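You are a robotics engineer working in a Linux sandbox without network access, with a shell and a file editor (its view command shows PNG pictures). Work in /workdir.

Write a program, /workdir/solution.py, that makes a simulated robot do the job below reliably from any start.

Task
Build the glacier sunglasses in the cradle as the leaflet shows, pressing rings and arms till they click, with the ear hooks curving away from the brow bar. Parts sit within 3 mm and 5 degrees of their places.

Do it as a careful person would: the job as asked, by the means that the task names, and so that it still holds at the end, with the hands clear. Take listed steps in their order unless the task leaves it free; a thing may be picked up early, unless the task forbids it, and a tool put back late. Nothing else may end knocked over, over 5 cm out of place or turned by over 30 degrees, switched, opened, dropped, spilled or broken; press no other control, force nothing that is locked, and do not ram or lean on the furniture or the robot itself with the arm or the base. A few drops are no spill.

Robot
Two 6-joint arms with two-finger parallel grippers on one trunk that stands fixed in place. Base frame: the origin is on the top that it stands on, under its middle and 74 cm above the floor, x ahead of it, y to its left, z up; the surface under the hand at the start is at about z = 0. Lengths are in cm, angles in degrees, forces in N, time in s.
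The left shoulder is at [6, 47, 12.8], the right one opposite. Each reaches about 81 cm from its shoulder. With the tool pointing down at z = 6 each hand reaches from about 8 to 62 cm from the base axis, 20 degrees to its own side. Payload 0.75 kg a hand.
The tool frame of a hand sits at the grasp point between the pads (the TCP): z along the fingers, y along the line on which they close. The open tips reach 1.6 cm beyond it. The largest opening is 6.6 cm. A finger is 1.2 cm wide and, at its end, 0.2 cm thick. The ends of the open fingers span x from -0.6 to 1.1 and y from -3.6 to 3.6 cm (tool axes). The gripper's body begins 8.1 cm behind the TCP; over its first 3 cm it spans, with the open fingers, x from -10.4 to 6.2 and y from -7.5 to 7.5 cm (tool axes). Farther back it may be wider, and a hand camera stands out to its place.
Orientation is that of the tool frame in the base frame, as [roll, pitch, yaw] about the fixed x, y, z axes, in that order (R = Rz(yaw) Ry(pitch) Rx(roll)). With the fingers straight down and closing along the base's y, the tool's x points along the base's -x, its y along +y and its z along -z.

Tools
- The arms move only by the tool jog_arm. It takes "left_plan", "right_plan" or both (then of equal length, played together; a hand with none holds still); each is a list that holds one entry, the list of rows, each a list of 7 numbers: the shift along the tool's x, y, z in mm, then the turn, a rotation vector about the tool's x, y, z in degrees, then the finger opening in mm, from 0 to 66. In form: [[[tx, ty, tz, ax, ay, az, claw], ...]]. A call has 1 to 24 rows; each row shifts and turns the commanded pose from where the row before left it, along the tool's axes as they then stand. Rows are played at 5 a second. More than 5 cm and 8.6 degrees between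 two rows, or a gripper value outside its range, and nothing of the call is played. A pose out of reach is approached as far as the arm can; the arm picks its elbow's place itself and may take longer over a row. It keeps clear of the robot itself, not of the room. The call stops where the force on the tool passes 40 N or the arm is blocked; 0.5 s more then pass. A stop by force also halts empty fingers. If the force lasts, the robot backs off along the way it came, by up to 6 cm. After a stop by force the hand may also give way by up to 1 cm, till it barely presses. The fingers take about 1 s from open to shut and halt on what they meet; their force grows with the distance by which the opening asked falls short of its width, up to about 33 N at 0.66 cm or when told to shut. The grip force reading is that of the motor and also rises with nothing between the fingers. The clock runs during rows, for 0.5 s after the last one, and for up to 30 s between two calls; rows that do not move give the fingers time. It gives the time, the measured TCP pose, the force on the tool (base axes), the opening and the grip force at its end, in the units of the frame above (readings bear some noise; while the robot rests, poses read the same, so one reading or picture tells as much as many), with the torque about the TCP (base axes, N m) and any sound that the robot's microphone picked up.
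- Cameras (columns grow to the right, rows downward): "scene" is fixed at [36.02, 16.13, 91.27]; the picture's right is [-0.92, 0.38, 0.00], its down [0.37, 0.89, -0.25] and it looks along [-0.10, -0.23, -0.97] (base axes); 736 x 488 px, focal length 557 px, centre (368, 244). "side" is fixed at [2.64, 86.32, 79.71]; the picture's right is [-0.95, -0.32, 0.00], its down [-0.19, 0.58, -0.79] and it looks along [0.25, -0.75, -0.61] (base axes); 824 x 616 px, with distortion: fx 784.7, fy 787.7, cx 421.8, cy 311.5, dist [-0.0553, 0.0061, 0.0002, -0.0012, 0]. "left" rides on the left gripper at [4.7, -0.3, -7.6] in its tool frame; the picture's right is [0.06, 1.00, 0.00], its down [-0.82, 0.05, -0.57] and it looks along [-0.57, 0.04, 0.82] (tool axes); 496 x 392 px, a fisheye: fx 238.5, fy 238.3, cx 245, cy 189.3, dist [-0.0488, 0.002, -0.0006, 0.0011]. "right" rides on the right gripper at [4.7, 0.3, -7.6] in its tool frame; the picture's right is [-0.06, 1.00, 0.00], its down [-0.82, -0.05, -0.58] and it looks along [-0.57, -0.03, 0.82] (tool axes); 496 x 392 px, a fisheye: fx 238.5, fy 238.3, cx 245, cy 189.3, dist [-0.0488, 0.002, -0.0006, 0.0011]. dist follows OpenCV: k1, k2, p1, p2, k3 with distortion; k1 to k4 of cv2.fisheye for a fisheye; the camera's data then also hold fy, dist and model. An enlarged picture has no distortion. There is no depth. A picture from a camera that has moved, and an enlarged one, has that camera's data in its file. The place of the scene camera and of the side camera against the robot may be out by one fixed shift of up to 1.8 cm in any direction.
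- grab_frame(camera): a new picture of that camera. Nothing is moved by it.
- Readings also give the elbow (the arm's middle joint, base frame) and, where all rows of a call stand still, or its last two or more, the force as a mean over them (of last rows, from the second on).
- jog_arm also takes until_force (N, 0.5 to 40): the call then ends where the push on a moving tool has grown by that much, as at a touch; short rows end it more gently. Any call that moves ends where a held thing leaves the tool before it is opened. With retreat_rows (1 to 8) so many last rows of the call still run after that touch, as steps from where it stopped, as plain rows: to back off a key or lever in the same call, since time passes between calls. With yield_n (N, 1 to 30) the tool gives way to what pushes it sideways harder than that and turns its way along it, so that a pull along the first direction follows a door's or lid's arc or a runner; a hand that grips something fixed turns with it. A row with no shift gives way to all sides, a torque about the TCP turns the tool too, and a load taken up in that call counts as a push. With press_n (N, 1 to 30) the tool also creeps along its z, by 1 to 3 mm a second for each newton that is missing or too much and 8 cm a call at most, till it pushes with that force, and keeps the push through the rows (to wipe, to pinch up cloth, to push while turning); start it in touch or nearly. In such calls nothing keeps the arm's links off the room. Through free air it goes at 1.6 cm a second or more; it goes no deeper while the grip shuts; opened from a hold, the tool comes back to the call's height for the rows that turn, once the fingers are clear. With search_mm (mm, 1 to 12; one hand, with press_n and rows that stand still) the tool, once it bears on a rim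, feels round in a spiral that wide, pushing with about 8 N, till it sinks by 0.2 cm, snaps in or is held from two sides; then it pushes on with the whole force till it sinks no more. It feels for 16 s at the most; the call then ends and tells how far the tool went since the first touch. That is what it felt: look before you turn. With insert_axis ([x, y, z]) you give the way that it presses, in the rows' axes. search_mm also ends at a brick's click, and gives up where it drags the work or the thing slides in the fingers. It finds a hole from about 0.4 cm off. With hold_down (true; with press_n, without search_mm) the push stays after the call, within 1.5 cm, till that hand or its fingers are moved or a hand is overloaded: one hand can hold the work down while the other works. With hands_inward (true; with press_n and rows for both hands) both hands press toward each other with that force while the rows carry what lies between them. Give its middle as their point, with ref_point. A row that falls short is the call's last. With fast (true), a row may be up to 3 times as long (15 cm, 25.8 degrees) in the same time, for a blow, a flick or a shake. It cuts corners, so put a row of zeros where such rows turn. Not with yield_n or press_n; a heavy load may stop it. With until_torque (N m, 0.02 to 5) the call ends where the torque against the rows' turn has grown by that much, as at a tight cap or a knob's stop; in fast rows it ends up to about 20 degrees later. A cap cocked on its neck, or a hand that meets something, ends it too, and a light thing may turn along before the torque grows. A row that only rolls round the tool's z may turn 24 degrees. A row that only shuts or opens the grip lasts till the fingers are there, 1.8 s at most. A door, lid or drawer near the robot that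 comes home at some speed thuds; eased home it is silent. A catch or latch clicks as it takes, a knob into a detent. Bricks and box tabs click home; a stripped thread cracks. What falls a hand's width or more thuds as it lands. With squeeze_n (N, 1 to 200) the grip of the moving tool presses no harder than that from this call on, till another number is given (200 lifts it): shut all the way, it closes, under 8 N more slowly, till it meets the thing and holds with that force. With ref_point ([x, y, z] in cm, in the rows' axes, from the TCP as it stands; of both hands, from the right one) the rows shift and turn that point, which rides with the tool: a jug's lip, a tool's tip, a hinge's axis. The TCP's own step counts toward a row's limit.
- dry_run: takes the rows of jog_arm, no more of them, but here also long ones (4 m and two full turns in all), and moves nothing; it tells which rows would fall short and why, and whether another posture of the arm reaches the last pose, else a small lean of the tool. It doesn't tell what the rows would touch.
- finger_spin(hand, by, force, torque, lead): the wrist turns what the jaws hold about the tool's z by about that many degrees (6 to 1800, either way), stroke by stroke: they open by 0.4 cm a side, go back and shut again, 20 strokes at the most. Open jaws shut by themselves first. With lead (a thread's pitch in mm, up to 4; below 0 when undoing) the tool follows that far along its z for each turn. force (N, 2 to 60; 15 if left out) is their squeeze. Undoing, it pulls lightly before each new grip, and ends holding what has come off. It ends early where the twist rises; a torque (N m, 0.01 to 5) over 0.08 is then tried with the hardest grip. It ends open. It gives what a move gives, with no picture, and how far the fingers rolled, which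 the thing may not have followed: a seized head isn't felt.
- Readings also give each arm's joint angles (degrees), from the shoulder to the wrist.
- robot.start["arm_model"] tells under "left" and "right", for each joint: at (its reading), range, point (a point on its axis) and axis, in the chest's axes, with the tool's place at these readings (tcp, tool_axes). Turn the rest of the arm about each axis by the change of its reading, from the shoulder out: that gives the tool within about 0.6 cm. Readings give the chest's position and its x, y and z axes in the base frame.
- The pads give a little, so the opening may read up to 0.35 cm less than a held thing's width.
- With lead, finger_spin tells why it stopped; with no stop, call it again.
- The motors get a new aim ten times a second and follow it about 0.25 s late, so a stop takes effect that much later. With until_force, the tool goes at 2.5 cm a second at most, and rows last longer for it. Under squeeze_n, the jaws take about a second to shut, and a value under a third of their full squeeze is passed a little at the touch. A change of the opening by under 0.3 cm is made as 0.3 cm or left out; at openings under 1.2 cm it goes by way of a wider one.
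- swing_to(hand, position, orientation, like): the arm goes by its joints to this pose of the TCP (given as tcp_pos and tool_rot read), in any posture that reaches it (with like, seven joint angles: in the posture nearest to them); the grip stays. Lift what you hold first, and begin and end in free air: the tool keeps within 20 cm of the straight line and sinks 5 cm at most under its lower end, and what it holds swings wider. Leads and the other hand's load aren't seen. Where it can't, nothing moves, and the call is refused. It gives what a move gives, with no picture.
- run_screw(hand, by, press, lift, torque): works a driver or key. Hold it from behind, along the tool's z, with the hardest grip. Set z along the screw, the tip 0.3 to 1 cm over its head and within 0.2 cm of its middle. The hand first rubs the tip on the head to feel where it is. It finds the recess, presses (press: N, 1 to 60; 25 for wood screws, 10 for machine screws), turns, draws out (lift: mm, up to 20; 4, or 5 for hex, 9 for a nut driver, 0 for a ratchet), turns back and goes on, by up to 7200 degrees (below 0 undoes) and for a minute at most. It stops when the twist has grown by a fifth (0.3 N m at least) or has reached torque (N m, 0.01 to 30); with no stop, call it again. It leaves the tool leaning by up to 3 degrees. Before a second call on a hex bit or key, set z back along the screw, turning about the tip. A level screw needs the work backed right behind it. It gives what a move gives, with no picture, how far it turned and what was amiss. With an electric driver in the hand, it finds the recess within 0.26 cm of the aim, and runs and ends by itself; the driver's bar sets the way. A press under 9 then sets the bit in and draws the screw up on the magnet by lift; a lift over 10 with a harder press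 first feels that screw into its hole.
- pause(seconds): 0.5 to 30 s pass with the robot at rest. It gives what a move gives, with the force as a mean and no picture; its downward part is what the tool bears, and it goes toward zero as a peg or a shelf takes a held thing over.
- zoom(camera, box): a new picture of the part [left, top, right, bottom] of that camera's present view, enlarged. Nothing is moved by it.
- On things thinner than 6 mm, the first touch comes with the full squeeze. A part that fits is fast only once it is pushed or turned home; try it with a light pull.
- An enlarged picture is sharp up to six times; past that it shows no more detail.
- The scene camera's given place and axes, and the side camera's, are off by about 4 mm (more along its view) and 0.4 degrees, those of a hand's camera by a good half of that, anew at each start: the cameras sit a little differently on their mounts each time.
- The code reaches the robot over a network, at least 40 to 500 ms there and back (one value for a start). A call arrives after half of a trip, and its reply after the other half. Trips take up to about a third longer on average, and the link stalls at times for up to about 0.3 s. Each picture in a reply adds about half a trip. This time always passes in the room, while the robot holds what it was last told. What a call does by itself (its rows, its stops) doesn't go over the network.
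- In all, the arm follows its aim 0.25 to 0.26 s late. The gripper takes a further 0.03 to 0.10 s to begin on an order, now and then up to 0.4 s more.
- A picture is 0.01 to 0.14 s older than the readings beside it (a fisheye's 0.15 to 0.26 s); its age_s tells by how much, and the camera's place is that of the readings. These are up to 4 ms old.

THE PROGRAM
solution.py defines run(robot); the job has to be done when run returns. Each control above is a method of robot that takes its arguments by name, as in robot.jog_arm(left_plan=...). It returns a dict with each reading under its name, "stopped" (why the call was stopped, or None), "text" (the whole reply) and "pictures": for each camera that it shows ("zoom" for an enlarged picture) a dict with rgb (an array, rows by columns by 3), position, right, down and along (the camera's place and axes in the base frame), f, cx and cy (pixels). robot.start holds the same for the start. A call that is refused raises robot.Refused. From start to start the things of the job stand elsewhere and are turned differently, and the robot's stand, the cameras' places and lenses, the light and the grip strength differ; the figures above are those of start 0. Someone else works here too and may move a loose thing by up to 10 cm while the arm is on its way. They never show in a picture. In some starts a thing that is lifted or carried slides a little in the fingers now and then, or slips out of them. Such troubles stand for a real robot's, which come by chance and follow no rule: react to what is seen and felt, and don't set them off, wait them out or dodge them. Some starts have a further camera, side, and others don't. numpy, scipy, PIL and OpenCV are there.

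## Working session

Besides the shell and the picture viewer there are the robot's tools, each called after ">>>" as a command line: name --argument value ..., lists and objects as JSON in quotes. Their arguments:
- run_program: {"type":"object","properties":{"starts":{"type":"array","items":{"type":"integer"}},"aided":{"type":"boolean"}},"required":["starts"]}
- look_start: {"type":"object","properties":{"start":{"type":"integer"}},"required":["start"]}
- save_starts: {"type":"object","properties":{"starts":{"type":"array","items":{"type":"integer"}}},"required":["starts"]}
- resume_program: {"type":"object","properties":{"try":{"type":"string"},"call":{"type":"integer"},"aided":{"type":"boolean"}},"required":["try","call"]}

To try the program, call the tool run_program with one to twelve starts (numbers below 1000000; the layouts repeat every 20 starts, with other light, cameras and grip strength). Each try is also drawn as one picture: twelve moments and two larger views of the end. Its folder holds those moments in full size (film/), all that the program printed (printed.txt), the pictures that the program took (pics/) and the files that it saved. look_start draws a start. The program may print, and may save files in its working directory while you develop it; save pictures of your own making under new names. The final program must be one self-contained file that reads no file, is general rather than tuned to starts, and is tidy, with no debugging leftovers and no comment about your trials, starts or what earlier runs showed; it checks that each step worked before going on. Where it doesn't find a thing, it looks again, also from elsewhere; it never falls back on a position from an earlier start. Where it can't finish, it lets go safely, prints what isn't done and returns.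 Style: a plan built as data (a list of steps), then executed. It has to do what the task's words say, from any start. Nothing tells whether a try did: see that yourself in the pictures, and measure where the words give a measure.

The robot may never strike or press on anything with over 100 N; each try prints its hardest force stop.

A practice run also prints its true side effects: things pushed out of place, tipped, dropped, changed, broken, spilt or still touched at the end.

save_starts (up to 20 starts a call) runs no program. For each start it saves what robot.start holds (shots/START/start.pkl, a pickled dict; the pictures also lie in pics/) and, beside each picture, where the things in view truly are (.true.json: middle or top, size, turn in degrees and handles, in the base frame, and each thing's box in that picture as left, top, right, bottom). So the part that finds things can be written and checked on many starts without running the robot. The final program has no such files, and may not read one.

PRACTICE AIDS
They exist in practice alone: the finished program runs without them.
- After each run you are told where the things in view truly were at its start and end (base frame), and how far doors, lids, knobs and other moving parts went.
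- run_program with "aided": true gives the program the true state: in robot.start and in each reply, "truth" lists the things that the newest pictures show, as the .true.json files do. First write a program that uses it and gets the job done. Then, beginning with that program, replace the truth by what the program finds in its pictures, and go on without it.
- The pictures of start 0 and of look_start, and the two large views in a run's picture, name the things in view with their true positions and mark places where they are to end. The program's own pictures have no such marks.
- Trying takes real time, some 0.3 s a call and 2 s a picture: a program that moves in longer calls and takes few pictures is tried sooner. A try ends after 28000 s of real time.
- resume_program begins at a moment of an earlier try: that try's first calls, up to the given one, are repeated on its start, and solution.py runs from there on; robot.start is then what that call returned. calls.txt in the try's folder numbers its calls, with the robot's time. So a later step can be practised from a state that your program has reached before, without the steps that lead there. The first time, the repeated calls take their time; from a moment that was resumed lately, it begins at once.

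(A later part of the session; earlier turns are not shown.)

```bash
cd /workdir && cat src/g_motion.py src/h_grasps.py
```

```text
# ---------------------------------------------------------------------------
# Moving: long ways through free air, and short ones with care
# ---------------------------------------------------------------------------

# How far (degrees) each joint's aim can lie below and above its reading in free air.
FREE_LAG = np.radians([[-0.4, -1.9, -1.0, -0.7, -1.0, -0.7], [0.4, 0.9, 1.0, 0.7, 1.0, 0.7]])
SAG = 0.5        # cm by which the aim is kept above a way, as the arm hangs below it
BERTH = 1.3      # cm of room kept on long ways
RUN_UP = 1.8     # cm of slow way in which the joints take up their play
TOUCH = 7.5      # N of upward force that the reading passes only when the tool has met something
STIFFNESS = 13   # N by which it grows for each cm that the aim then gains on the tool
MOST_LEAD = 4.0  # cm by which the aim may ever gain on the tool


def check(hand, stopped):
    """Raise the trouble that a move's stop or the fingers' width tells of."""
    for each in (hand, hand.partner):
        if each.held is not None and (each.width < each.held_width - 0.25 or 'left the tool' in (stopped or '')):
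            raise Trouble(f'the {each.held.name} slipped out of the {each.side} hand')
    if stopped:
        raise Trouble(f'the {hand.side} hand was stopped: {stopped}')


def sweep(hand, a, b):
    """Postures from a to b, evenly in the joints and close enough together for rows."""
    coarse = [hand.true_pose(q) for q in np.linspace(a, b, 7)]
    distance, angle = np.max([gap(A, B) for A, B in zip(coarse, coarse[1:])], axis=0) * 6
    return list(np.linspace(a, b, 1 + max(1, int(np.ceil(max(distance / 2.2, angle / 7)))))[1:])


def straight(hand, a, b):
    """Postures from a to b that keep the tool on a straight line."""
    postures = [hand.joints(T, a) for T in line(hand.true_pose(a), hand.true_pose(b), 1.5)]
    return sweep(hand, a, b) if any(q is None for q in postures) else postures


def raised(hand, q, height, backward):
    """A posture with the tool at least at that height: straight up or back along the fingers, as it can be reached."""
    T = hand.true_pose(q)
    rise, up = height - T[2, 3], T[:3, 2] / min(T[2, 2], -0.5) if backward else Z
    inward = unit((apply(hand.base, hand.chain.points[1]) - T[:3, 3]) * (1, 1, 0))
    for pull in (0, 0.2, 0.4, 0.8, 1.4) if rise > 0.5 else ():
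        above = hand.joints(shifted(T, rise * (up + pull * inward)), q)
        if np.isfinite(hand.chain.strain(above)):
            return above
    return q


def roundabout(hand, goal, free):
    """Legs found by growing a tree of random steps from each end till the two can be joined."""
    random, trees = np.random.default_rng(0), ([[hand.q]], [[goal]])
    for k in range(600):
        tree, other = trees[k % 2], trees[1 - k % 2]
        way = tree[random.integers(len(tree))]
        T, size = hand.true_pose(way[-1]), random.uniform(0.3, 1)
        T = shifted(T, size * random.normal((0, 0, 4), 5)) @ pose(R=rot(size * random.normal(0, 0.25, 3)))
        q = hand.joints(T, way[-1])
        if np.isfinite(hand.chain.strain(q)) and free(sweep(hand, way[-1], q)):
            tree.append(way + [q])
            rest = min(other, key=lambda w: np.abs(w[-1] - q)[:3].sum() + 0.1 * random.random())
            if free(sweep(hand, q, rest[-1])):
                stops = (tree[-1] + rest[::-1])[::1 - 2 * (k % 2)]
                return [sweep(hand, a, b) for a, b in zip(stops, stops[1:])]
    return None


def find_way(scene, hand, goal):
    """Legs (lists of postures) that lead low to the goal without touching anything; None if none do."""
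    ends = [(hand.true_pose(q)[:3, 3], scene.room(hand, q) - 0.1) for q in (hand.q, goal)]

    def free(postures, berth=BERTH):
        for q in postures:
            at = hand.true_pose(q)[:3, 3]
            if scene.room(hand, q) < min(berth, *[room + 0.15 * np.linalg.norm(at - end) for end, room in ends]):
                return False
        return True

    low = min(end[2] for end, _ in ends)
    for rise, backward in itertools.product((0, 2, 4, 7, 10, 14, 18, 23, 29), (False, True)):
        stops = [hand.q, *[raised(hand, q, low + rise, backward) for q in (hand.q, goal)], goal]
        legs = [way(hand, a, b) for way, a, b in zip((straight, sweep, straight), stops, stops[1:]) if a is not b]
        if all(map(free, legs)):
            return legs
    return roundabout(hand, goal, lambda postures: free(postures, 0.7 * BERTH))


def travel(scene, hand, T):
    goal = hand.joints(T)
    legs = None if goal is None else find_way(scene, hand, goal)
    if legs is None:
        raise Trouble(f'there is no free way for the {hand.side} hand')
    for leg in legs:
        aims = [shifted(hand.chain.forward(q), SAG * Z) for q in leg]
        check(hand, hand.play(aims + aims[-1:]))
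        aimed = hand.chain.inverse(hand.aim, hand.q)
        if aimed is not None:
            hand.aim = hand.chain.forward(hand.q + np.clip(aimed - hand.q, *FREE_LAG))


def nudge(hand, T, stride):
    """Move the aim by what the tool lacks to have the pose T."""
    check(hand, hand.play(line(hand.aim, hand.correction(T), stride)))


def lack(hand, T, point=(0, 0, 0), back=Z):
    """What a point of the tool lacks to be where it is at the pose T: sideways, backward, and the angle."""
    miss = apply(T, point) - apply(hand.tool.T, point)
    return np.linalg.norm(np.cross(miss, back)), miss @ back, gap(hand.tool.T, T)[1]


def settle(hand, T, within=0.1, height=0.15, point=(0, 0, 0), back=Z, tries=7):
    """Come in on the pose T by the same slow way, each time aiming off by what was missed.

    Friction then holds every joint back alike, so a move that goes on from here keeps its line.
    """
    for attempt in range(tries):
        aside, ahead, angle = lack(hand, T, point, back)
        if hand.poised and aside < within and abs(ahead) < height and angle < 1.0:
            return True
        share = 1.0 if attempt < 2 else max(0.45, 1.5 / attempt) if aside < 0.15 else 0.9
        aim = hand.correction(T, point, share)
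        top = shifted(aim, RUN_UP * hand.base[:3, :3].T @ back)
        way_out, way_in = line(hand.aim, top, 0.45), line(top, aim, 0.13)
        for aims in [way_out + way_in] if len(way_out + way_in) <= 24 else [way_out, way_in]:
            check(hand, hand.play(aims))
        if hand.push > TOUCH + 3:
            raise Trouble(f'something holds the {hand.side} hand up')
        hand.poised = True
    aside, ahead, _ = lack(hand, T, point, back)
    return aside < within and abs(ahead) < height


def advance(hand, way, distance, step=0.25, firm=TOUCH, track=None):
    """Go so far along a way, by the readings, steering toward the line through the pose track if one is given.

    Tells whether the tool got there, and did not halt under the force firm.
    """
    start, aimed, gone = hand.tool.T[:3, 3], 0.0, 0.0
    while gone < distance - 0.04:
        T, more = hand.tool.T, np.clip(distance - gone, 0.4 * step, step)
        if track is not None:
            T = blend(T, shifted(track, (T - track)[:3, 3] @ way * way), 0.6)
        nudge(hand, shifted(T, more * way), 0.08 if way[2] < 0 else 0.25)
        aimed, before, gone = aimed + more, gone, (hand.tool.T[:3, 3] - start) @ way
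        if aimed - gone > MOST_LEAD or hand.push > firm and gone - before < 0.6 * more:
            return False
    return True


def ease(hand):
    """Take back the force with which the tool presses down."""
    if hand.push > 5:
        nudge(hand, shifted(hand.tool.T, (hand.push - 4) / STIFFNESS * Z), 0.15)


def draw(hand, distance, way=Z, step=0.7):
    """Draw the tool out along a straight line."""
    if not advance(hand, way, distance, step, np.inf, hand.tool.T):
        raise Trouble(f'something holds the {hand.side} hand down')


def extricate(scene, hand):
    """Draw the hand on till it and what it holds are clear of everything."""
    for _ in range(8):
        if scene.room(hand, hand.q) > 0.25:
            return
        draw(hand, 1.5, Z if hand.held else -hand.tool.T[:3, 2])


def set_opening(hand, opening, **options):
    poised = hand.poised
    hand.play([hand.aim] * 2, opening, **options)
    hand.poised = poised


def spread(scene, hand):
    """Open the empty fingers as far as gives them the most room."""
    best = scene.room(hand, hand.q), hand.opening
    for opening in np.arange(WIDEST, hand.opening, -0.4)[::-1]:
        room = scene.room(hand, hand.q, opening)
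        if room < best[0] - 0.1:
            break
        best = max(best[0], room), opening
    if best[1] > hand.opening:
        set_opening(hand, best[1])


def vantage(scene, hand, focus, across=None, size=1.0, unlike=()):
    """A free pose with a clear view of the focus, if need be across another line of sight."""
    offers = []
    for yaw, lean, distance in itertools.product(range(0, 360, 20), (0, 20, 35, 50), (7, 10, 14, 19)):
        T = pose(focus, tool_axes(yaw, lean)) @ pose((0, 0, -distance - size))
        sight = unit(focus - apply(T, hand.camera.local[:3, 3]))
        slant = 0 if across is None else 4 * (sight @ across) ** 2
        offers.append((distance / 10 + slant + sum(3 * max(0, sight @ u) ** 8 for u in unlike), T))
    best, others = (np.inf, None), [body for body in scene.bodies() if body not in hand.bodies]
    for cost, T in sorted(offers, key=lambda offer: offer[0]):
        if cost > best[0]:
            break
        q = hand.joints(T)
        cost += hand.chain.strain(q)
        if cost < best[0] and scene.room(hand, q, WIDEST, within=2.5) > 2.0:
            eye = apply(T, hand.camera.local[:3, 3])
            if scene.in_sight(eye, focus, min(size, 1.5), others):
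                best = cost, T
    return best[1]
# ---------------------------------------------------------------------------
# Grasps, and routes by which a part gets to its place
# ---------------------------------------------------------------------------

BACK_OFF = 3.5    # cm from which a grasp is approached, and to which the hand withdraws
DETOUR = 4.0      # cost of setting a part down on its way, or of passing it to the other hand
LAY_DOWN = [(-12, 6), (-12, -6)]    # bare table in front of the board
MEET = np.array([-13.0, 0.0, 15.0])


@dataclass(eq=False)
class Grasp:
    """The tool's pose in a part's frame, the part's width between the pads, and their squeeze (N)."""
    pose: np.ndarray
    width: float
    cost: float = 0.0
    squeeze: float = 15.0
    spare: float = 1.2    # cm by which the fingers open wider than the part
    feel: bool = False    # the fingertips go down till they touch
    flat: bool = False    # the pads lie on flat faces, and so set the part square to them

    @property
    def freedom(self):
        return np.array([1, 0.1, 1, 0.08, 1, 0.08] if self.flat else [1, 0.5, 1, 1, 1, 1])

    @property
    def opening(self):
        return min(WIDEST, self.width + self.spare)

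    @property
    def wide(self):
        return min(WIDEST, self.width + 2.4 * BERTH)


def pinches(at, width, bite, yaws, leans, cost=0.0, **how):
    """Grasps whose pads meet the point at, bite (cm) from their ends, closing across each yaw."""
    return [Grasp(pose(at, tool_axes(yaw, lean)) @ pose((-0.07, 0, bite - FINGERTIP)), width,
                  cost + (lean / 45) ** 2 + (lean < 0), **how) for yaw in yaws for lean in leans]


def nips(at, width, rest, yaws, leans=(0, 12, 24, 36, -12, -24)):
    """Grasps of a lying part by the very ends of the fingers, which reach down to the point at."""
    return [Grasp(pose(R=rest.T) @ pose(rest @ at + 0.53 * abs(np.sin(np.radians(lean))) * Z, tool_axes(yaw, lean))
                  @ pose((-0.07, 0, -FINGERTIP)), width, 2.0 + (lean / 25) ** 2, 8.0, feel=True)
            for yaw in yaws for lean in leans]


def from_below(grasps):
    """The same grasps for a part that lies overturned; their points are given as it then lies."""
    return [replace(grasp, pose=pose(R=OVERTURNED) @ grasp.pose) for grasp in grasps]


def rim_pinches(z):
    """Grasps across either rim of the frame, at the height z."""
    return [grasp for s in BOTH for skew in (0, 15, -15, 35, 50)
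            for grasp in pinches((0, s * RIM_Y, z), 5.5, 0.33, (s * skew + 90, s * skew - 90), (0, 12, 24, -12),
                                 abs(skew) / 15, squeeze=25.0)]


ACROSS_X, ACROSS_Y, ALL_ROUND = (90, -90), (0, 180), range(0, 360, 20)
LEANS = (0, 15, 28, 40, 52, -20, -40)
SIDES = {1: FLAT, -1: FLAT.T}
GRASPS = {
    'frame': rim_pinches(0.35) + from_below(rim_pinches(-0.2)),
    'lens': pinches((0, 0, 0.1), 4.5, 0.25, ALL_ROUND, (0, 12, 24)) + nips((0, 0, 0), 4.5, UPRIGHT, ALL_ROUND, (0,)),
    'ring': (pinches((0, 0, 0.42), 5.28, 0.3, ALL_ROUND, (0, 12, 24))
             + nips((0, 0, 0.33), 4.56, OVERTURNED, ALL_ROUND, (0,))),
    'arm': (pinches((0, 0, 4.2), 0.39, 0.8, ACROSS_Y, LEANS, squeeze=33.0, spare=1.4, flat=True)
            + pinches((0, 0, 4.2), 0.89, 0.8, ACROSS_X, LEANS, 1.5, squeeze=33.0, flat=True)
            + [g for s in BOTH for g in nips((0, -0.19 * s, 1.8), 0.89, SIDES[s], ACROSS_X)]),
    'shield': (pinches((0, 0, 2.3), 0.9, 0.6, ACROSS_Y, LEANS, flat=True)
               + pinches((0, 0, 2.55), 0.9, 0.35, ACROSS_Y, LEANS, 1.2, spare=0.55, flat=True)
               + [g for s in BOTH for g in nips((0, 0.11 * s, 0.7), 1.39, SIDES[s], ACROSS_X)]),
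    'hook': (pinches((0, 0, 1.4), 0.65, 0.6, ACROSS_Y, LEANS, flat=True)
             + pinches((0, 0, 1.3), 0.86, 0.5, ACROSS_X, (40, 52, -40), 0.3, flat=True)
             + [g for s in BOTH for g in nips((-1.1, -0.3 * s, 3.88), 0.53, SIDES[s], (30 * s, 180 + 30 * s))]),
}
# Fingertips that pass just over the rim and meet a lens that is perched on it.
LENS_SWEEPS = pinches((0, 0, RIM_TOP - LIP_TOP + 0.13), 4.5, 0.0, range(0, 360, 10), (0,), spare=1.7)
# For each part: the turns about its upright axis that leave it as it was, how much an error
# in that turn weighs against a tilt, and how far (cm) it is lifted straight up when taken.
SAME = {'frame': (0,), 'lens': ALL_ROUND, 'ring': ALL_ROUND, 'arm': (0, 180), 'shield': (0, 180), 'hook': (0,)}
YAW_WEIGHT = {'frame': 1, 'lens': 0, 'ring': 0, 'arm': 1, 'shield': 1, 'hook': 2}
LIFT = {'frame': 1.5, 'lens': 1.0, 'ring': 1.0, 'arm': 3.3, 'shield': 2.0, 'hook': 1.8}


@dataclass(eq=False)
class Seat:
    """A place for a part in a host's frame, which it enters from mouth (cm) above."""
    host: Body
    local: np.ndarray
    mouth: float = 0.0
    drop: float = 0.0     # cm above it at which the part is let go

    def at(self, height=0.0):
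        return self.host.T @ shifted(self.local, height * Z)

    @property
    def up(self):
        return self.host.T[:3, 2]


@dataclass(eq=False)
class Meeting:
    """A pose in the air at which the other hand takes a part over, and its grasp."""
    pose: np.ndarray
    grasp: Grasp


@dataclass
class Leg:
    """One carry: the hand takes the part with the grasp and brings it to a Seat or a Meeting."""
    cost: float = np.inf
    hand: Hand = None
    grasp: Grasp = None
    end: object = None


def backed(T, distance=BACK_OFF):
    return T @ pose((0, 0, -distance))


def jaws(T, width):
    pieces = {'finger+': width / 2, 'finger-': -width / 2, 'palm': 0}
    return [(SHAPES[name], T @ pose((0, y, 0))) for name, y in pieces.items()]


def apart(one, other):
    """Least room between two hands, each given by its jaws."""
    return min(separation(a, A, b, B, 2.0) - SLACK.get(a, 0) - SLACK.get(b, 0) for a, A in one for b, B in other)


class Planner:
    """Finds the hands, grasps and halts by which one part can be taken to a seat."""

    def __init__(self, scene, part, failed=()):
        self.scene, self.part, self.known = scene, part, {}
        self.holds = [(hand, grasp) for hand in scene.hands for grasp in GRASPS[part.name]]
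        self.failed = failed

    def cost(self, hand, grasp, P, rise):
        """Cost of the grasp with the part at P, where it has to move up or down by rise (cm)."""
        T = P @ grasp.pose
        key = hand.side, rise, grasp.width, (T.round(2) + 0.0).tobytes()
            self.known[key] = self.judge(hand, grasp, T, rise) if T[2, 2] < -0.45 else np.inf

    def judge(self, hand, grasp, T, rise):
        postures = [hand.joints(T)]
        for other in (backed(T), shifted(T, rise * Z)):
            if np.isinf(hand.chain.strain(postures[-1])):
                return np.inf
            postures.append(hand.joints(other, postures[0]))
        cost = max(map(hand.chain.strain, postures))
        closest = -0.2 if grasp.feel else -0.03
        for q, least, width in zip(postures, (closest, 0.3, 0.0), (grasp.opening, grasp.wide, grasp.opening)):
            if np.isinf(cost):
                break
            room = self.scene.clearance(hand.outline_at(q, width), [self.part], 0.8)
            cost += np.inf if room < least else 0.8 - room
        return cost

    def takes(self, P, holds=None):
        """What it costs to take the part from P, for each of the holds that can."""
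        lift = LIFT[self.part.name]
        costs = {(hand, grasp): grasp.cost + 1.5 * self.failed.count(grasp) + self.cost(hand, grasp, P, lift)
                 for hand, grasp in (self.holds if holds is None else holds)}
        return {hold: cost for hold, cost in costs.items() if np.isfinite(cost)}

    def best(self, P, takes, ahead):
        """The cheapest leg from P to one of the seats in ahead, which tells what each costs from there on."""
        best = Leg()
        for (hand, grasp), first in sorted(takes.items(), key=lambda take: take[1]):
            for seat, rest in ahead.items():
                cost = first + rest + gap(P, seat.at())[1] / 180
                if cost < best.cost:
                    cost += self.cost(hand, grasp, seat.at(seat.drop), seat.mouth + 3.3)
                    best = Leg(cost, hand, grasp, seat) if cost < best.cost else best
        return best

    def halts(self):
        """Free seats at which the part can be left for a while."""
        part, board = self.part, self.scene.board
        seats = [Seat(board, pose(at), mouth) for at, mouth in STANDS.get(part.name, ()) if mouth > 0.5]
        rests = {'arm': [*SIDES.values()], 'hook': [*SIDES.values()], 'shield': [UPRIGHT, *SIDES.values()]}
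        for rest, yaw, spot in itertools.product(rests.get(part.name, [UPRIGHT]), range(0, 360, 30), LAY_DOWN):
            R = turn(Z, yaw) @ rest
            at = np.r_[spot - (R @ part.shape.middle)[:2], -(part.shape.corners @ R[2]).min()]
            if self.scene.clearance([(part.shape, pose(at + Z, R))], [part]) > 0.5:
                seats.append(Seat(board, pose(at, R)))
        others = [other.T[:3, 3] for other in self.scene.parts if other is not part]
        return [seat for seat in seats if all(np.linalg.norm(seat.local[:3, 3] - at) > 3 for at in others)]

    def meeting(self, hand, giving, taking):
        """Cost and pose of passing the part on from the hand's grasp to its partner's."""
        A, B = giving.pose, taking.pose
        if angle_between(A[:3, 2], B[:3, 2]) < 70:
            return np.inf, None
        room = min(apart(jaws(A, giving.opening), jaws(B, taking.opening)),
                   apart(jaws(A, giving.width), jaws(backed(B), taking.wide)))
        across = unit(B[:3, 2] - A[:3, 2]) * (1 if hand.side == 'left' else -1)
        down = unit(A[:3, 2] + B[:3, 2] + 1e-3 * A[:3, 0])
        best = np.inf, None
        for lean in (0, 20, 40, 60) if room > 0.2 else ():
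            P = pose(MEET, turn(Y, -lean) @ nearest_rotation(np.array([np.cross(down, across), across, -down])))
            cost = 1.5 * max(0.0, 0.7 - room)
            for each, T in ((hand, P @ A), (hand.partner, P @ B), (hand.partner, P @ backed(B))):
                q = each.joints(T)
                cost += each.chain.strain(q)
                if cost < best[0] and self.scene.clearance(each.outline_at(q, WIDEST), [self.part]) < BERTH:
                    cost = np.inf
            best = (cost, P) if cost < best[0] else best
        return best

    def pass_on(self, takes, ahead, limit):
        """The cheapest leg that ends with the part in the other hand, if it costs less than limit."""
        best = Leg(limit)
        for partner, taking in self.holds:
            rest = self.best(self.part.T, {(partner, taking): taking.cost + DETOUR}, ahead).cost
            for (hand, giving), first in sorted(takes.items(), key=lambda take: take[1]):
                if hand is not partner and first + rest < best.cost:
                    cost, P = self.meeting(hand, giving, taking)
                    if first + rest + cost < best.cost:
                        best = Leg(first + rest + cost, hand, giving, Meeting(P, taking))
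        return best

    def first_leg(self, goals, holder=None):
        """The first leg of the cheapest route to one of the goals (seats, each with a cost)."""
        if holder is None:
            takes = self.takes(self.part.T)
        else:
            takes = {(holder, Grasp(inv(self.part.local), holder.held_width)): 0.0}
        best = self.best(self.part.T, takes, goals)
        if best.cost > DETOUR + 1.5 + min(takes.values(), default=np.inf):
            ahead = dict(goals)
            useful = [hold for hold in self.holds if self.best(self.part.T, {hold: 0.0}, goals).hand]
            for seat in self.halts():
                ahead[seat] = DETOUR + self.best(seat.at(), self.takes(seat.at(), useful), goals).cost
            best = self.best(self.part.T, takes, ahead)
            passing = self.pass_on(takes, ahead, best.cost)
            best = passing if passing.hand else best
        return best
```

```bash
cd /workdir && cat src/i_finder.py
```

```text
# ---------------------------------------------------------------------------
# Finding things whose places are not known, by their colours and silhouettes
# ---------------------------------------------------------------------------

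GROUNDS = {'table': 0.0, 'wood': BOARD_TOP, 'mat': MAT_TOP}
LIGHTS = np.array([0.5, 0.65, 0.82, 1.0, 1.25])
BENCH = np.array([(-26, -42), (17, 42)])    # the corners of the part of the table that is searched


def grid(us, vs):
    return np.stack(np.meshgrid(us, vs), axis=-1).astype(float)


def wood_on(shot, ground):
    """For points of the table's plane: 0.5 where the picture shows wood, -0.5 where not, 0 where it is dark."""
    uv = shot.pixels(np.dstack([ground, np.full(ground.shape[:2], BOARD_TOP)]))
    logs = np.log(shot.colours(uv) + DARK)
    lit = shot.shows(uv) & (np.abs(ground - (30, 0)) < (25, 45)).all(2)
    if not lit.any():
        return np.zeros(lit.shape)
    lit &= logs.mean(2) > np.percentile(logs.mean(2)[lit], 80) - 0.9
    warmth = logs[..., 0] - logs[..., 2]
    return (np.clip((warmth - np.percentile(warmth[lit], 30)) / 0.4, 0, 1) - 0.5) * lit


def board_in(shots):
    """The board's pose in the base frame, by matching its plan to the wood that the pictures show."""
    xs, ys = np.arange(0, 61), np.arange(-50, 51)
    wood = sum(wood_on(shot, grid(xs, ys)) for shot in shots)
    best = -np.inf, None
    for yaw in range(0, 360, 2):
        x, y = np.moveaxis(grid(*2 * [np.arange(-34, 35)]) @ turn(Z, yaw)[:2, :2], 2, 0)
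        off_board = np.maximum(np.abs(x - 2.5) - 10, np.abs(y) - 27)
        off_wood = np.maximum(off_board, np.minimum(4.5 - np.abs(x), 9 - np.abs(y)))
        plan = np.clip(-off_wood, -1, 1) * np.clip(4 - off_board, 0, 1)
        match = cv2.filter2D(wood, -1, plan, borderType=cv2.BORDER_CONSTANT)
        row, column = np.unravel_index(match.argmax(), match.shape)
        if match.max() > best[0]:
            best = match.max(), pose((xs[column], ys[row], 0), turn(Z, yaw))
    return best[1]


def misfit(logs, material):
    """How unlike a material the log colours are, in the light and with the sheen that suit best."""
    colour = np.array(COLOURS[material])
    sheens = [0] if material in GROUNDS else [0, 0.1 * colour.max(), 0.25 * colour.max()]
    d = logs[:, None] - np.log([light * colour + sheen + DARK for light in LIGHTS for sheen in sheens])
    brighter = d.mean(2, keepdims=True)
    return (((d - brighter) / 0.08) ** 2 + (brighter / 0.4) ** 2).sum(2).min(1)


class Evidence:
    """For each cell of a picture, from -1 to 1: whether a material lies where bare ground is expected."""

    def __init__(self, shot, material, bodies, cell):
        self.shot, self.cell = shot, cell
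        columns, rows = shot.size // cell
        colours = cv2.resize(shot.rgb[:rows * cell, :columns * cell], (columns, rows), interpolation=cv2.INTER_AREA)
        uv = ((grid(range(columns), range(rows)) + 0.5) * cell - 0.5).reshape(-1, 2)
        depth, _, expected = shot.cast(bodies + shot.screens, uv)
        self.hits = apply(shot.camera.T, shot.rays(uv) * np.minimum(depth, 1e3)[:, None])
        bare = np.any([(expected == MATERIALS.index(m)) & (np.abs(self.hits[:, 2] - z) < 0.01)
                       for m, z in GROUNDS.items()], axis=0) & shot.shows(uv)
        bare = cv2.erode(bare.reshape(rows, columns).astype(np.uint8), np.ones((3, 3))).ravel() > 0
        self.map = np.zeros((rows, columns), np.float32)
        if bare.any():
            colours = colours.reshape(-1, 3)[bare] + 1
            colours *= np.median(np.array([*COLOURS.values()])[expected[bare]] / colours, axis=0)
            logs = np.log(colours + DARK)
            rivals = [m for m in (*GROUNDS, 'yellow', 'brown', 'red', 'grey', 'glass') if m != material]
            odds = np.min([misfit(logs, m) for m in rivals], axis=0).clip(max=40) - misfit(logs, material)
            self.map.ravel()[bare] = np.clip(odds / 4, -1, 1)

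    def patches(self):
        """Area (square cm) and middle of each patch of the material on the bench."""
        count, labels = cv2.connectedComponents(cv2.dilate((self.map > 0.5).astype(np.uint8), np.ones((3, 3))))
        eye, found = self.shot.camera.T[:3, 3], []
        for k in range(1, count):
            hits = self.hits[((labels == k) & (self.map > 0.5)).ravel()]
            middle = hits.mean(0)
            if ((middle[:2] > BENCH[0]) & (middle[:2] < BENCH[1])).all():
                area = len(hits) * (self.cell * np.linalg.norm(middle - eye) / self.shot.f[0]) ** 2
                found.append((area, middle + 0.8 * unit(eye - middle)))
        return found

    def under(self, clouds, grain):
        """For each cloud of points, the evidence (square cm) within its silhouette."""
        pixels = grain * self.shot.f[0] / np.linalg.norm(clouds[0, 0] - self.shot.camera.T[:3, 3])
        size = np.maximum(np.array(self.map.shape[::-1]) * self.cell / pixels, 4).astype(int)
        coarse = np.pad(cv2.resize(self.map, size, interpolation=cv2.INTER_AREA), 1)
        at = (self.shot.pixels(clouds) + 0.5) * size / self.cell / self.map.shape[::-1]
        at = np.clip(at + 1, 0, size + 1).astype(int)
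        cells = np.sort(at[..., 1] * coarse.shape[1] + at[..., 0], axis=1)
        return (coarse.ravel()[cells] * (np.diff(cells, axis=1, prepend=-1) > 0)).sum(1) * grain ** 2


def filling(shape, random, count=700):
    """Points spread through a shape, and the grain at which they cover it."""
    P = shape.middle + shape.half * random.uniform(-1, 1, (20000, 3))
    P = P[shape.distance(P, 0.01) < 0]
    return P[:count] - shape.middle, (8 * shape.half.prod() * len(P) / 20000 / 300) ** (1 / 3)


def guesses(part, evidences, around, spread):
    """(Evidence, pose) for the part near a point, the best first: random poses, each bettered by small changes."""
    random = np.random.default_rng(0)
    points, grain = filling(part.shape, random)

    def scores(R, at):
        clouds = np.einsum('nij,kj->nki', R, points) + at[:, None]
        sunk = np.maximum(floor_height(at) - clouds[..., 2].min(1), 0)
        return sum(evidence.under(clouds, grain) for evidence in evidences) - 3 * sunk

    found = []
    for rest in RESTS[part.name]:
        R = Rotation.from_rotvec(random.uniform(0, 2 * np.pi, (1500, 1)) * Z).as_matrix() @ rest
        at = around + random.normal(0, spread, (1500, 3))
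        at[:, 2] = floor_height(at) - (points @ rest[2]).min() + random.choice([0, 0, 0, 1, 2], 1500)
        best = np.argsort(-scores(R, at))[:10]
        R, at = R[best], at[best]
        for size in np.geomspace(1, 0.15, 12):
            change = size * random.normal(0, (0.4, 0.4, 0.25, 0.07, 0.07, 0.25), (10, 24, 6))
            change[:, 0] = 0
            R = Rotation.from_rotvec(change[..., 3:].reshape(-1, 3)).as_matrix() @ np.repeat(R, 24, axis=0)
            at = (at[:, None] + change[..., :3]).reshape(-1, 3)
            score = scores(R, at)
            best = score.reshape(10, 24).argmax(1) + 24 * np.arange(10)
            R, at, score = R[best], at[best], score[best]
        found += [(s, pose(p - r @ part.shape.middle, r)) for s, r, p in zip(score, R, at)]
    return sorted(found, key=lambda guess: -guess[0])


def floor_height(at):
    """Height of the cradle, the board or the bare table under points."""
    board = SHAPES['board']
    on_board = (np.abs(at[..., :2] - board.middle[:2]) < board.half[:2]).all(-1)
    return np.maximum(BOARD_TOP * on_board, MAT_TOP * (np.abs(at[..., :2]) < (4.5, 9)).all(-1))


def fallen(part):
    """The pose of a part that has come straight down."""
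    return shifted(part.T, min(0, floor_height(part.middle) + 1.2 - apply(part.T, part.shape.corners)[:, 2].min()) * Z)


def lookout(hand, x, y, yaw, lean, distance):
    """A pose of the left hand that points at (x, y) on the table, or its mirror image for the right."""
    side = 1 if hand.side == 'left' else -1
    return backed(pose((x, side * y, 0), tool_axes(side * yaw, lean)), distance)


HOME = (-4, 27, -35, 10, 21)
LOOKOUTS = [(7, 12, -15, 20, 24), (4, 8, -65, 30, 24), (-12, 14, -30, 0, 26), (5, 26, -10, 15, 24)]


def post(scene, hand, place=HOME):
    """Send an empty hand to its home or to a lookout."""
    T = lookout(hand, *place)
    if hand.held is None and np.greater(gap(hand.tool.T, T), (2.5, 10)).any():
        travel(scene, hand, T)
        set_opening(hand, WIDEST)


def find_board(scene):
    """Tie both hands to the board: roughly by the fixed camera, then each by its own."""
    for attempt, place in enumerate(LOOKOUTS):
        pictures = [scene.robot.grab_frame(camera=name)['pictures'][name]
                    for name in ('scene', 'left', 'right')[:3 if attempt else 1]]
        board = board_in([Shot(picture, Body('camera', None, camera_pose(picture))) for picture in pictures])
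        for hand in scene.hands:
            hand.anchor(board)
        scene.look(scene.hands)
        if all([scene.look([hand]).sees(scene.board, 0.45, 50) for hand in scene.hands]):
            return
        for hand in scene.hands:
            travel(scene, hand, lookout(hand, *place[:-1], 30))
    raise Trouble('the board is not to be seen')


def calibrate(scene, hand):
    """Find how the camera sits on the hand, by the fingers that it sees."""
    camera, views, fits = hand.camera, [], []
    for opening in (WIDEST, 1.6):
        set_opening(hand, opening)
        scene.rest()
        fingers = [Body(finger.name, finger.shape, finger.local, hand.tool) for finger in hand.fingers]
        views.append((hand.shot(hand.tool.T[:3, 3], 5), fingers))
    set_opening(hand, WIDEST)
    for start in [camera.local @ pose((x, 0, z)) for x in (0, 0.35, -0.35) for z in (0, 0.6, -0.6, 1.2, -1.2)]:
        camera.local, shares = start, []
        for play, (shot, fingers) in zip((0.2, 0.03), views):
            camera.loosen(play, play, afresh=not shares)
            shares += map(fit([shot], fingers, [camera], spacing=5).share, fingers)
        fits.append((np.mean(shares), camera.local))
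    share, camera.local = max(fits, key=lambda found: found[0])
    if share < 0.5:
        raise Trouble(f'the {hand.side} camera does not show the fingers')


def span(part):
    """Radius within which a part is looked at."""
    return np.linalg.norm(part.shape.half) + 1


def views_of(scene, focus, size):
    """Pictures of a place from two sides."""
    shots, sights = [], []
    for hand in sorted(2 * scene.hands, key=lambda h: np.linalg.norm(lookout(h, *HOME)[:3, 3] - focus)):
        if len(shots) < 2 and hand.held is None:
            post(scene, hand.partner)
            T = vantage(scene, hand, focus, size=size, unlike=sights)
            if T is not None:
                travel(scene, hand, T)
                set_opening(hand, WIDEST)
                scene.look([hand])
                shots.append(scene.freeze(scene.look([hand], focus, size + 2).shots[-1]))
                sights.append(unit(focus - hand.camera.T[:3, 3]))
    return shots


def examine(scene, part, focus, hints=()):
    """Look closely at a place and give the part the pose that fits best there. Tells whether one fits."""
    shots, known = views_of(scene, focus, span(part) - 1), scene.fixtures + scene.parts
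    if not shots:
        return False
    evidences = [Evidence(shot, MATERIALS[part.shape.material[0]], known, 3) for shot in shots]
    poses = []
    for _, T in guesses(part, evidences, focus, 0.8):
        alike = [gap(T, other)[1] for other in poses if angle_between(T[:3, 2], other[:3, 2]) < 40]
        if len(poses) < 6 and len(alike) < 2 and min(alike, default=180) > 30:
            poses.append(T)
    best = 0, None, None
    for k, T in enumerate([*hints, *poses]):
        part.put(T)
        for play in (0.1, 0.05) if k < len(hints) else (0.3, 0.15):
            part.loosen(play, 25 * play, afresh=True)
            seen = fit(shots, known + scene.riders(part), [part])
        merit = seen.found.get(part, 0) * seen.share(part) * (1.1 if k < len(hints) else 1)
        twin = any(other.name == part.name and np.linalg.norm(other.middle - part.middle) < 0.3 for other in known)
        if merit > best[0] and seen.sees(part, 0.6, 30) and not twin:
            best = merit, part.local, part.doubt
    if best[0]:
        part.local, part.doubt = best[1:]
        part.loosen(0.05, 0.5)
        scene.parts += scene.riders(part)
    return best[0] > 0


def search(scene, part, hints=()):
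    """Find a part: first at the poses hinted at, then anywhere on the bench, from one lookout after another."""
    scene.forget(part)
    if hints and examine(scene, part, apply(hints[0], part.shape.middle), hints):
        return
    for place in LOOKOUTS:
        for hand in scene.hands:
            post(scene, hand, place)
        shots, known = map(scene.freeze, scene.look(scene.hands).shots), scene.fixtures + scene.parts
        evidences = [Evidence(shot, MATERIALS[part.shape.material[0]], known, 1) for shot in shots]
        seeds = []
        for area, at in sorted((patch for e in evidences for patch in e.patches()), key=lambda patch: -patch[0]):
            if area > 0.3 and len(seeds) < 5 and all(np.linalg.norm(at - seed) > span(part) - 1 for seed in seeds):
                seeds.append(at)
        finds = [guesses(part, evidences, seed, 0.25 * span(part))[0] for seed in seeds]
        for score, T in sorted(finds, key=lambda find: -find[0])[:3]:
            if score > 0.5 and examine(scene, part, apply(T, part.shape.middle)):
                return
    raise Trouble(f'a {part.name} is not to be found')
```

```bash
cd /workdir && cat src/j_skills.py
```

```text
# ---------------------------------------------------------------------------
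# Handling a part: taking it, bringing it over a seat, and the ways of making it fast
# ---------------------------------------------------------------------------

HARDEST = 34    # N with which a part is pressed at the most
PADS = pose((0, 0, 1.2))    # where the pads bear, in the tool's frame


def behold(scene, hands, part, focus=None, radius=None):
    """Look at a part, which may have shifted a little; it has to be there."""
    part.loosen(0.05, 1)
    seen = scene.look(hands, part.middle if focus is None else focus, radius or span(part))
    if not seen.sees(part):
        raise Trouble(f'the {part.name} is not where it was')
    return seen


def gauge(scene, hands, part):
    """Look at a part that has been let go; where its turn matters, fit it again finely and with an open mind."""
    shots = behold(scene, hands, part).shots
    if YAW_WEIGHT[part.name]:
        part.loosen(0.05, 4, afresh=True)
        fit(shots, scene.bodies(), [part], spacing=4)


def disturb(scene, part):
    """Allow for a touch having moved a part, what it rests on, and the board."""
    part.loosen(0.1, 2, afresh=True)
    for host in part.lineage()[1:]:
        if host in scene.stock:
            host.loosen(0.05, 0.5)
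    scene.jolt()


def come_round(scene, hand, part, grasp, seat=None):
    """Bring the open fingers round a part as it lies, or round where it would be in a seat."""
    def target(distance):
        return backed((part.T if seat is None else seat.at()) @ grasp.pose, distance)

    set_opening(hand, grasp.wide)
    travel(scene, hand, target(BACK_OFF))
    behold(scene, [hand], part)
    back = -target(0)[:3, 2]
    if lack(hand, target(BACK_OFF), back=back)[0] > grasp.spare / 4:
        settle(hand, target(BACK_OFF - 1), grasp.spare / 5, 1.0, back=back)
    set_opening(hand, grasp.opening)
    settle(hand, target(1.5), 0.15, 0.4, back=back)
    behold(scene, [hand], part)
    settle(hand, shifted(target(0), 0.25 * Z), 0.07, 0.15, back=back)
    if lack(hand, shifted(target(0), 0.25 * Z), back=back)[0] > 0.2:
        raise Trouble(f'the fingers do not come round the {part.name}')
    advance(hand, -Z, hand.tool.T[2, 3] - target(0)[2, 3] + (0.4 if grasp.feel else -0.04))
    ease(hand)


def grip(scene, hand, part, grasp):
    come_round(scene, hand, part, grasp)
    set_opening(hand, 0, squeeze_n=grasp.squeeze)
    scene.rest()
    if not -0.25 < hand.width - grasp.width < 0.2:
        set_opening(hand, grasp.opening)
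        raise Trouble(f'the fingers did not close on the {part.name}')
    pads, pivot = hand.tool.T @ PADS, grasp.pose @ PADS
    askew = untwist(inv(pads) @ part.T @ pivot) * grasp.freedom
    part.put(pads @ twist(askew) @ inv(pivot), hand.tool, pivot, grasp.freedom)
    part.loosen(0.1, 2.5, afresh=True)
    hand.held, hand.held_width = part, hand.width
    for other in scene.parts:
        if wedged(other, part) and not scene.holder(other):
            other.put(other.T, part)
    scene.jolt()


def withdraw(scene, hand, part):
    """Open the fingers that are on a part, and draw them away."""
    set_opening(hand, hand.width + (0.5 if hand.width > 3 else 1.4))
    disturb(scene, part)
    draw(hand, 1, -hand.tool.T[:3, 2])
    spread(scene, hand)
    draw(hand, BACK_OFF - 2, -hand.tool.T[:3, 2], 1.0)


def let_go(scene, hand):
    part, hand.held = hand.held, None
    withdraw(scene, hand, part)


def pass_on(scene, hand, meeting):
    part = hand.held
    travel(scene, hand, meeting.pose @ inv(part.local))
    behold(scene, [hand], part)
    grip(scene, hand.partner, part, meeting.grasp)
    let_go(scene, hand)
    behold(scene, [hand.partner], part)


def set_aside(scene, hand):
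    """Put what the hand holds on the bare table, however it is held."""
    part = hand.held
    for spot, yaw in itertools.product(LAY_DOWN, (0, 30, -30, 60, -60, 90, -90)):
        T = pose((*spot, 0), turn(Z, yaw) @ hand.tool.T[:3, :3])
        T = shifted(T, (3 - apply(T @ part.local, part.shape.corners)[:, 2].min()) * Z)
        q = hand.joints(T)
        if np.isfinite(hand.chain.strain(q)) and find_way(scene, hand, q):
            travel(scene, hand, T)
            break
    advance(hand, -Z, hand.tool.T[2, 3], 0.6)
    ease(hand)
    part.put(part.T)
    let_go(scene, hand)


def watchers(scene, hand, focus):
    """The hand and, if it can get a view of the focus from another side, its partner."""
    T = vantage(scene, hand.partner, focus, unit(focus - hand.camera.T[:3, 3]))
    if T is None or find_way(scene, hand.partner, hand.partner.joints(T)) is None:
        return [hand]
    travel(scene, hand.partner, T)
    set_opening(hand.partner, WIDEST)
    return scene.hands


def misplacement(part, seat):
    """How far a part's foot is beside a seat's axis and above the seat, and the angle by which it is off."""
    d = part.T[:3, 3] - seat.at()[:3, 3]
    angles = np.degrees(untwist(inv(seat.at()) @ part.T)[3:]) * (1, 1, YAW_WEIGHT[part.name])
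    return np.linalg.norm(np.cross(d, seat.up)), d @ seat.up, np.linalg.norm(angles)


def line_up(scene, hand, seat):
    """Bring the held part just over the mouth of a seat. Gives the hands that watch it."""
    part = hand.held

    def hover(height, within, level):
        settle(hand, seat.at(seat.mouth + height) @ inv(part.local), within, level, part.local[:3, 3], seat.up)
        return behold(scene, hands, part, seat.at(seat.mouth + height / 2)[:3, 3], min(span(part), 3) + height)

    travel(scene, hand, seat.at(seat.mouth + 2.5) @ inv(part.local))
    behold(scene, [hand], part)
    hands = watchers(scene, hand, seat.at(seat.mouth + 0.3)[:3, 3]) if seat.mouth else [hand]
    hover(1.5, 0.2, 0.4)
    for allowed in (0.05, 0.05, 0.06, 0.07, 0.08) if seat.mouth else (0.5, 0.5, 1.0):
        seen = hover(0.35, 0.8 * allowed, 0.15)
        if seat.host is not scene.board and not seen.sees(seat.host, 0.4, 10):
            raise Trouble(f'the {seat.host.name} is not where it was')
        aside, _, angle = misplacement(part, seat)
        if aside < allowed and angle < 0.5 + 15 * allowed:
            return hands
    raise Trouble(f'the {part.name} does not come into line')


def press(hand, way, clicks):
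    """Press harder and harder till there have been more clicks, or the force is spent. Tells whether there have."""
    start = hand.tool.T[:3, 3]
    for _ in range(20):
        if hand.clicks > clicks or hand.push > HARDEST or (hand.tool.T[:3, 3] - start) @ way > 1.2:
            break
        nudge(hand, shifted(hand.tool.T, 0.25 * way), 0.08)
    ease(hand)
    return hand.clicks > clicks


def lay(scene, hand, seat):
    """Set the held part down in a seat, or let it fall the last bit where the fingers can't follow."""
    part, clicks = hand.held, hand.clicks
    advance(hand, -seat.up, misplacement(part, seat)[1] - seat.drop)
    ease(hand)
    aside, above, _ = misplacement(part, seat)
    if above > max(seat.drop + 0.3, seat.mouth - 0.6) or seat.drop > seat.mouth and aside > 0.09:
        raise Trouble(f'the {part.name} does not go straight down')
    part.put(seat.at() @ twist(untwist(inv(seat.at()) @ part.T) * (0.5, 0.5, 0, 0, 0, 1)), seat.host)
    part.fast = hand.clicks > clicks
    let_go(scene, hand)


def plug(scene, hand, seat):
    """Press the held part into its socket till it clicks."""
    part, clicks = hand.held, hand.clicks
    advance(hand, -seat.up, misplacement(part, seat)[1] + 0.4)
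    if misplacement(part, seat)[1] > seat.mouth - 0.2 or not press(hand, -seat.up, clicks):
        raise Trouble(f'the {part.name} did not click')
    part.put(seat.at(), seat.host, pose(), (0.3, 0.3, 0.3, 0.2, 0.2, 0.05))
    part.fast = True
    let_go(scene, hand)


def slide(scene, hand, seat):
    """Thread the held part on and lead it all the way down."""
    part, moving = hand.held, True
    post(scene, hand.partner)
    while moving and misplacement(part, seat)[1] > 1.0:
        above = misplacement(part, seat)[1]
        track = seat.at() @ inv(part.local) if above < seat.mouth - 1 else None
        moving = advance(hand, -seat.up, min(2.0, above - 0.8), 0.6, TOUCH + 1, track)
        behold(scene, [hand], part)
    lay(scene, hand, seat)


def tamp(scene, part):
    """Press a ring that lies in its rim with two fingertips, till it clicks."""
    def tips(yaw, lean):
        return part.T @ pose((0, 0, 0.5), tool_axes(yaw, lean)) @ pose((-0.07, 0, -FINGERTIP))

    def awkwardness(hand, yaw, lean):
        q = hand.joints(backed(tips(yaw, lean), 1.5))
        if np.isinf(hand.chain.strain(q)) or scene.clearance(hand.outline_at(q, 4.5)) < 0.4:
            return np.inf
        distance, angle = gap(hand.tool.T, tips(yaw, lean))
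        return hand.chain.strain(q) + lean / 5 + distance / 20 + angle / 100

    hand, *how = min(itertools.product(scene.hands, ALL_ROUND, (0, 10)), key=lambda way: awkwardness(*way))
    if gap(hand.tool.T, tips(*how))[0] > 6:
        post(scene, hand.partner)
    set_opening(hand, 4.5)
    travel(scene, hand, backed(tips(*how), 2.5))
    settle(hand, backed(tips(*how), 1.5), 0.2, 0.4)
    behold(scene, [hand], part)
    clicks = hand.clicks
    settle(hand, shifted(tips(*how), 0.3 * Z), 0.07, 0.2)
    part.fast = press(hand, -Z, clicks)
    disturb(scene, part)
    draw(hand, 2, Z, 1.0)
    behold(scene, [hand], part)
    if not part.fast:
        raise Trouble(f'the {part.name} did not click')


def true_up(scene, part, seat):
    """Close the fingers round a seat and open them again, which rights a part that sits awry in it."""
    aside, grasps = unit((part.T - seat.at())[:3, 3] * (1, 1, 0)), GRASPS[part.name]
    if part.name == 'lens':
        grasps = [replace(grasp, cost=10 * (aside @ seat.at()[:3, :3] @ grasp.pose[:3, 0]) ** 2)
                  for grasp in LENS_SWEEPS]
    takes = Planner(scene, part).takes(seat.at(), itertools.product(scene.hands, grasps))
    if not takes:
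        raise Trouble(f'no hand gets at the {part.name}')
    hand, grasp = min(takes, key=takes.get)
    post(scene, hand.partner)
    come_round(scene, hand, part, grasp, seat)
    set_opening(hand, 0 if grasp.flat else grasp.width + 0.05, squeeze_n=10.0)
    part.put(seat.at(), seat.host)
    withdraw(scene, hand, part)
    gauge(scene, watchers(scene, hand, part.middle), part)


def wedged(part, other, within=0.05):
    """Whether a part is a lens whose edge is caught in a socket of the other, the frame."""
    return ((part.name, other.name) == ('lens', 'frame') and abs(apply(inv(other.T), part.middle)[1]) > RIM_Y + 2
            and separation(part.shape, part.T, other.shape, other.T, 1.0) < within)


def pull_out(scene, lens, frame):
    """Take a wedged lens in one hand and pull it free, while the other holds the frame where it lies."""
    def room(one, other):
        A, B = lens.T @ one.pose, frame.T @ other.pose
        return min(apart(jaws(A, one.width), jaws(T, WIDEST)) for T in (B, backed(B)))

    takes = [Planner(scene, part).takes(part.T) for part in (lens, frame)]
    pairs = sorted(itertools.product(*takes), key=lambda pair: takes[0][pair[0]] + takes[1][pair[1]])
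    for (hand, one), (helper, other) in pairs:
        if hand is not helper and room(one, other) > 0.7:
            break
    else:
        raise Trouble('the hands can not take the wedged lens and the frame together')
    sockets = apply(frame.T, [(SOCKET_X, s * SOCKET_Y, 0) for s in BOTH])
    host, away = frame.parent, unit(min(lens.middle - sockets, key=np.linalg.norm) * (1, 1, 0))
    post(scene, helper)
    grip(scene, hand, lens, replace(one, squeeze=33.0))
    try:
        grip(scene, helper, frame, other)
        for _ in range(20):
            nudge(hand, shifted(hand.tool.T, 0.3 * away + 0.1 * Z), 0.1)
            scene.jolt()
            behold(scene, scene.hands, frame)
            if not wedged(lens, frame, 0.5):
                return
        raise Trouble('the lens does not come out of the socket')
    finally:
        if helper.held:
            frame.put(frame.T, host)
            let_go(scene, helper)
        if wedged(lens, frame):
            lens.put(lens.T, frame)
            let_go(scene, hand)
```

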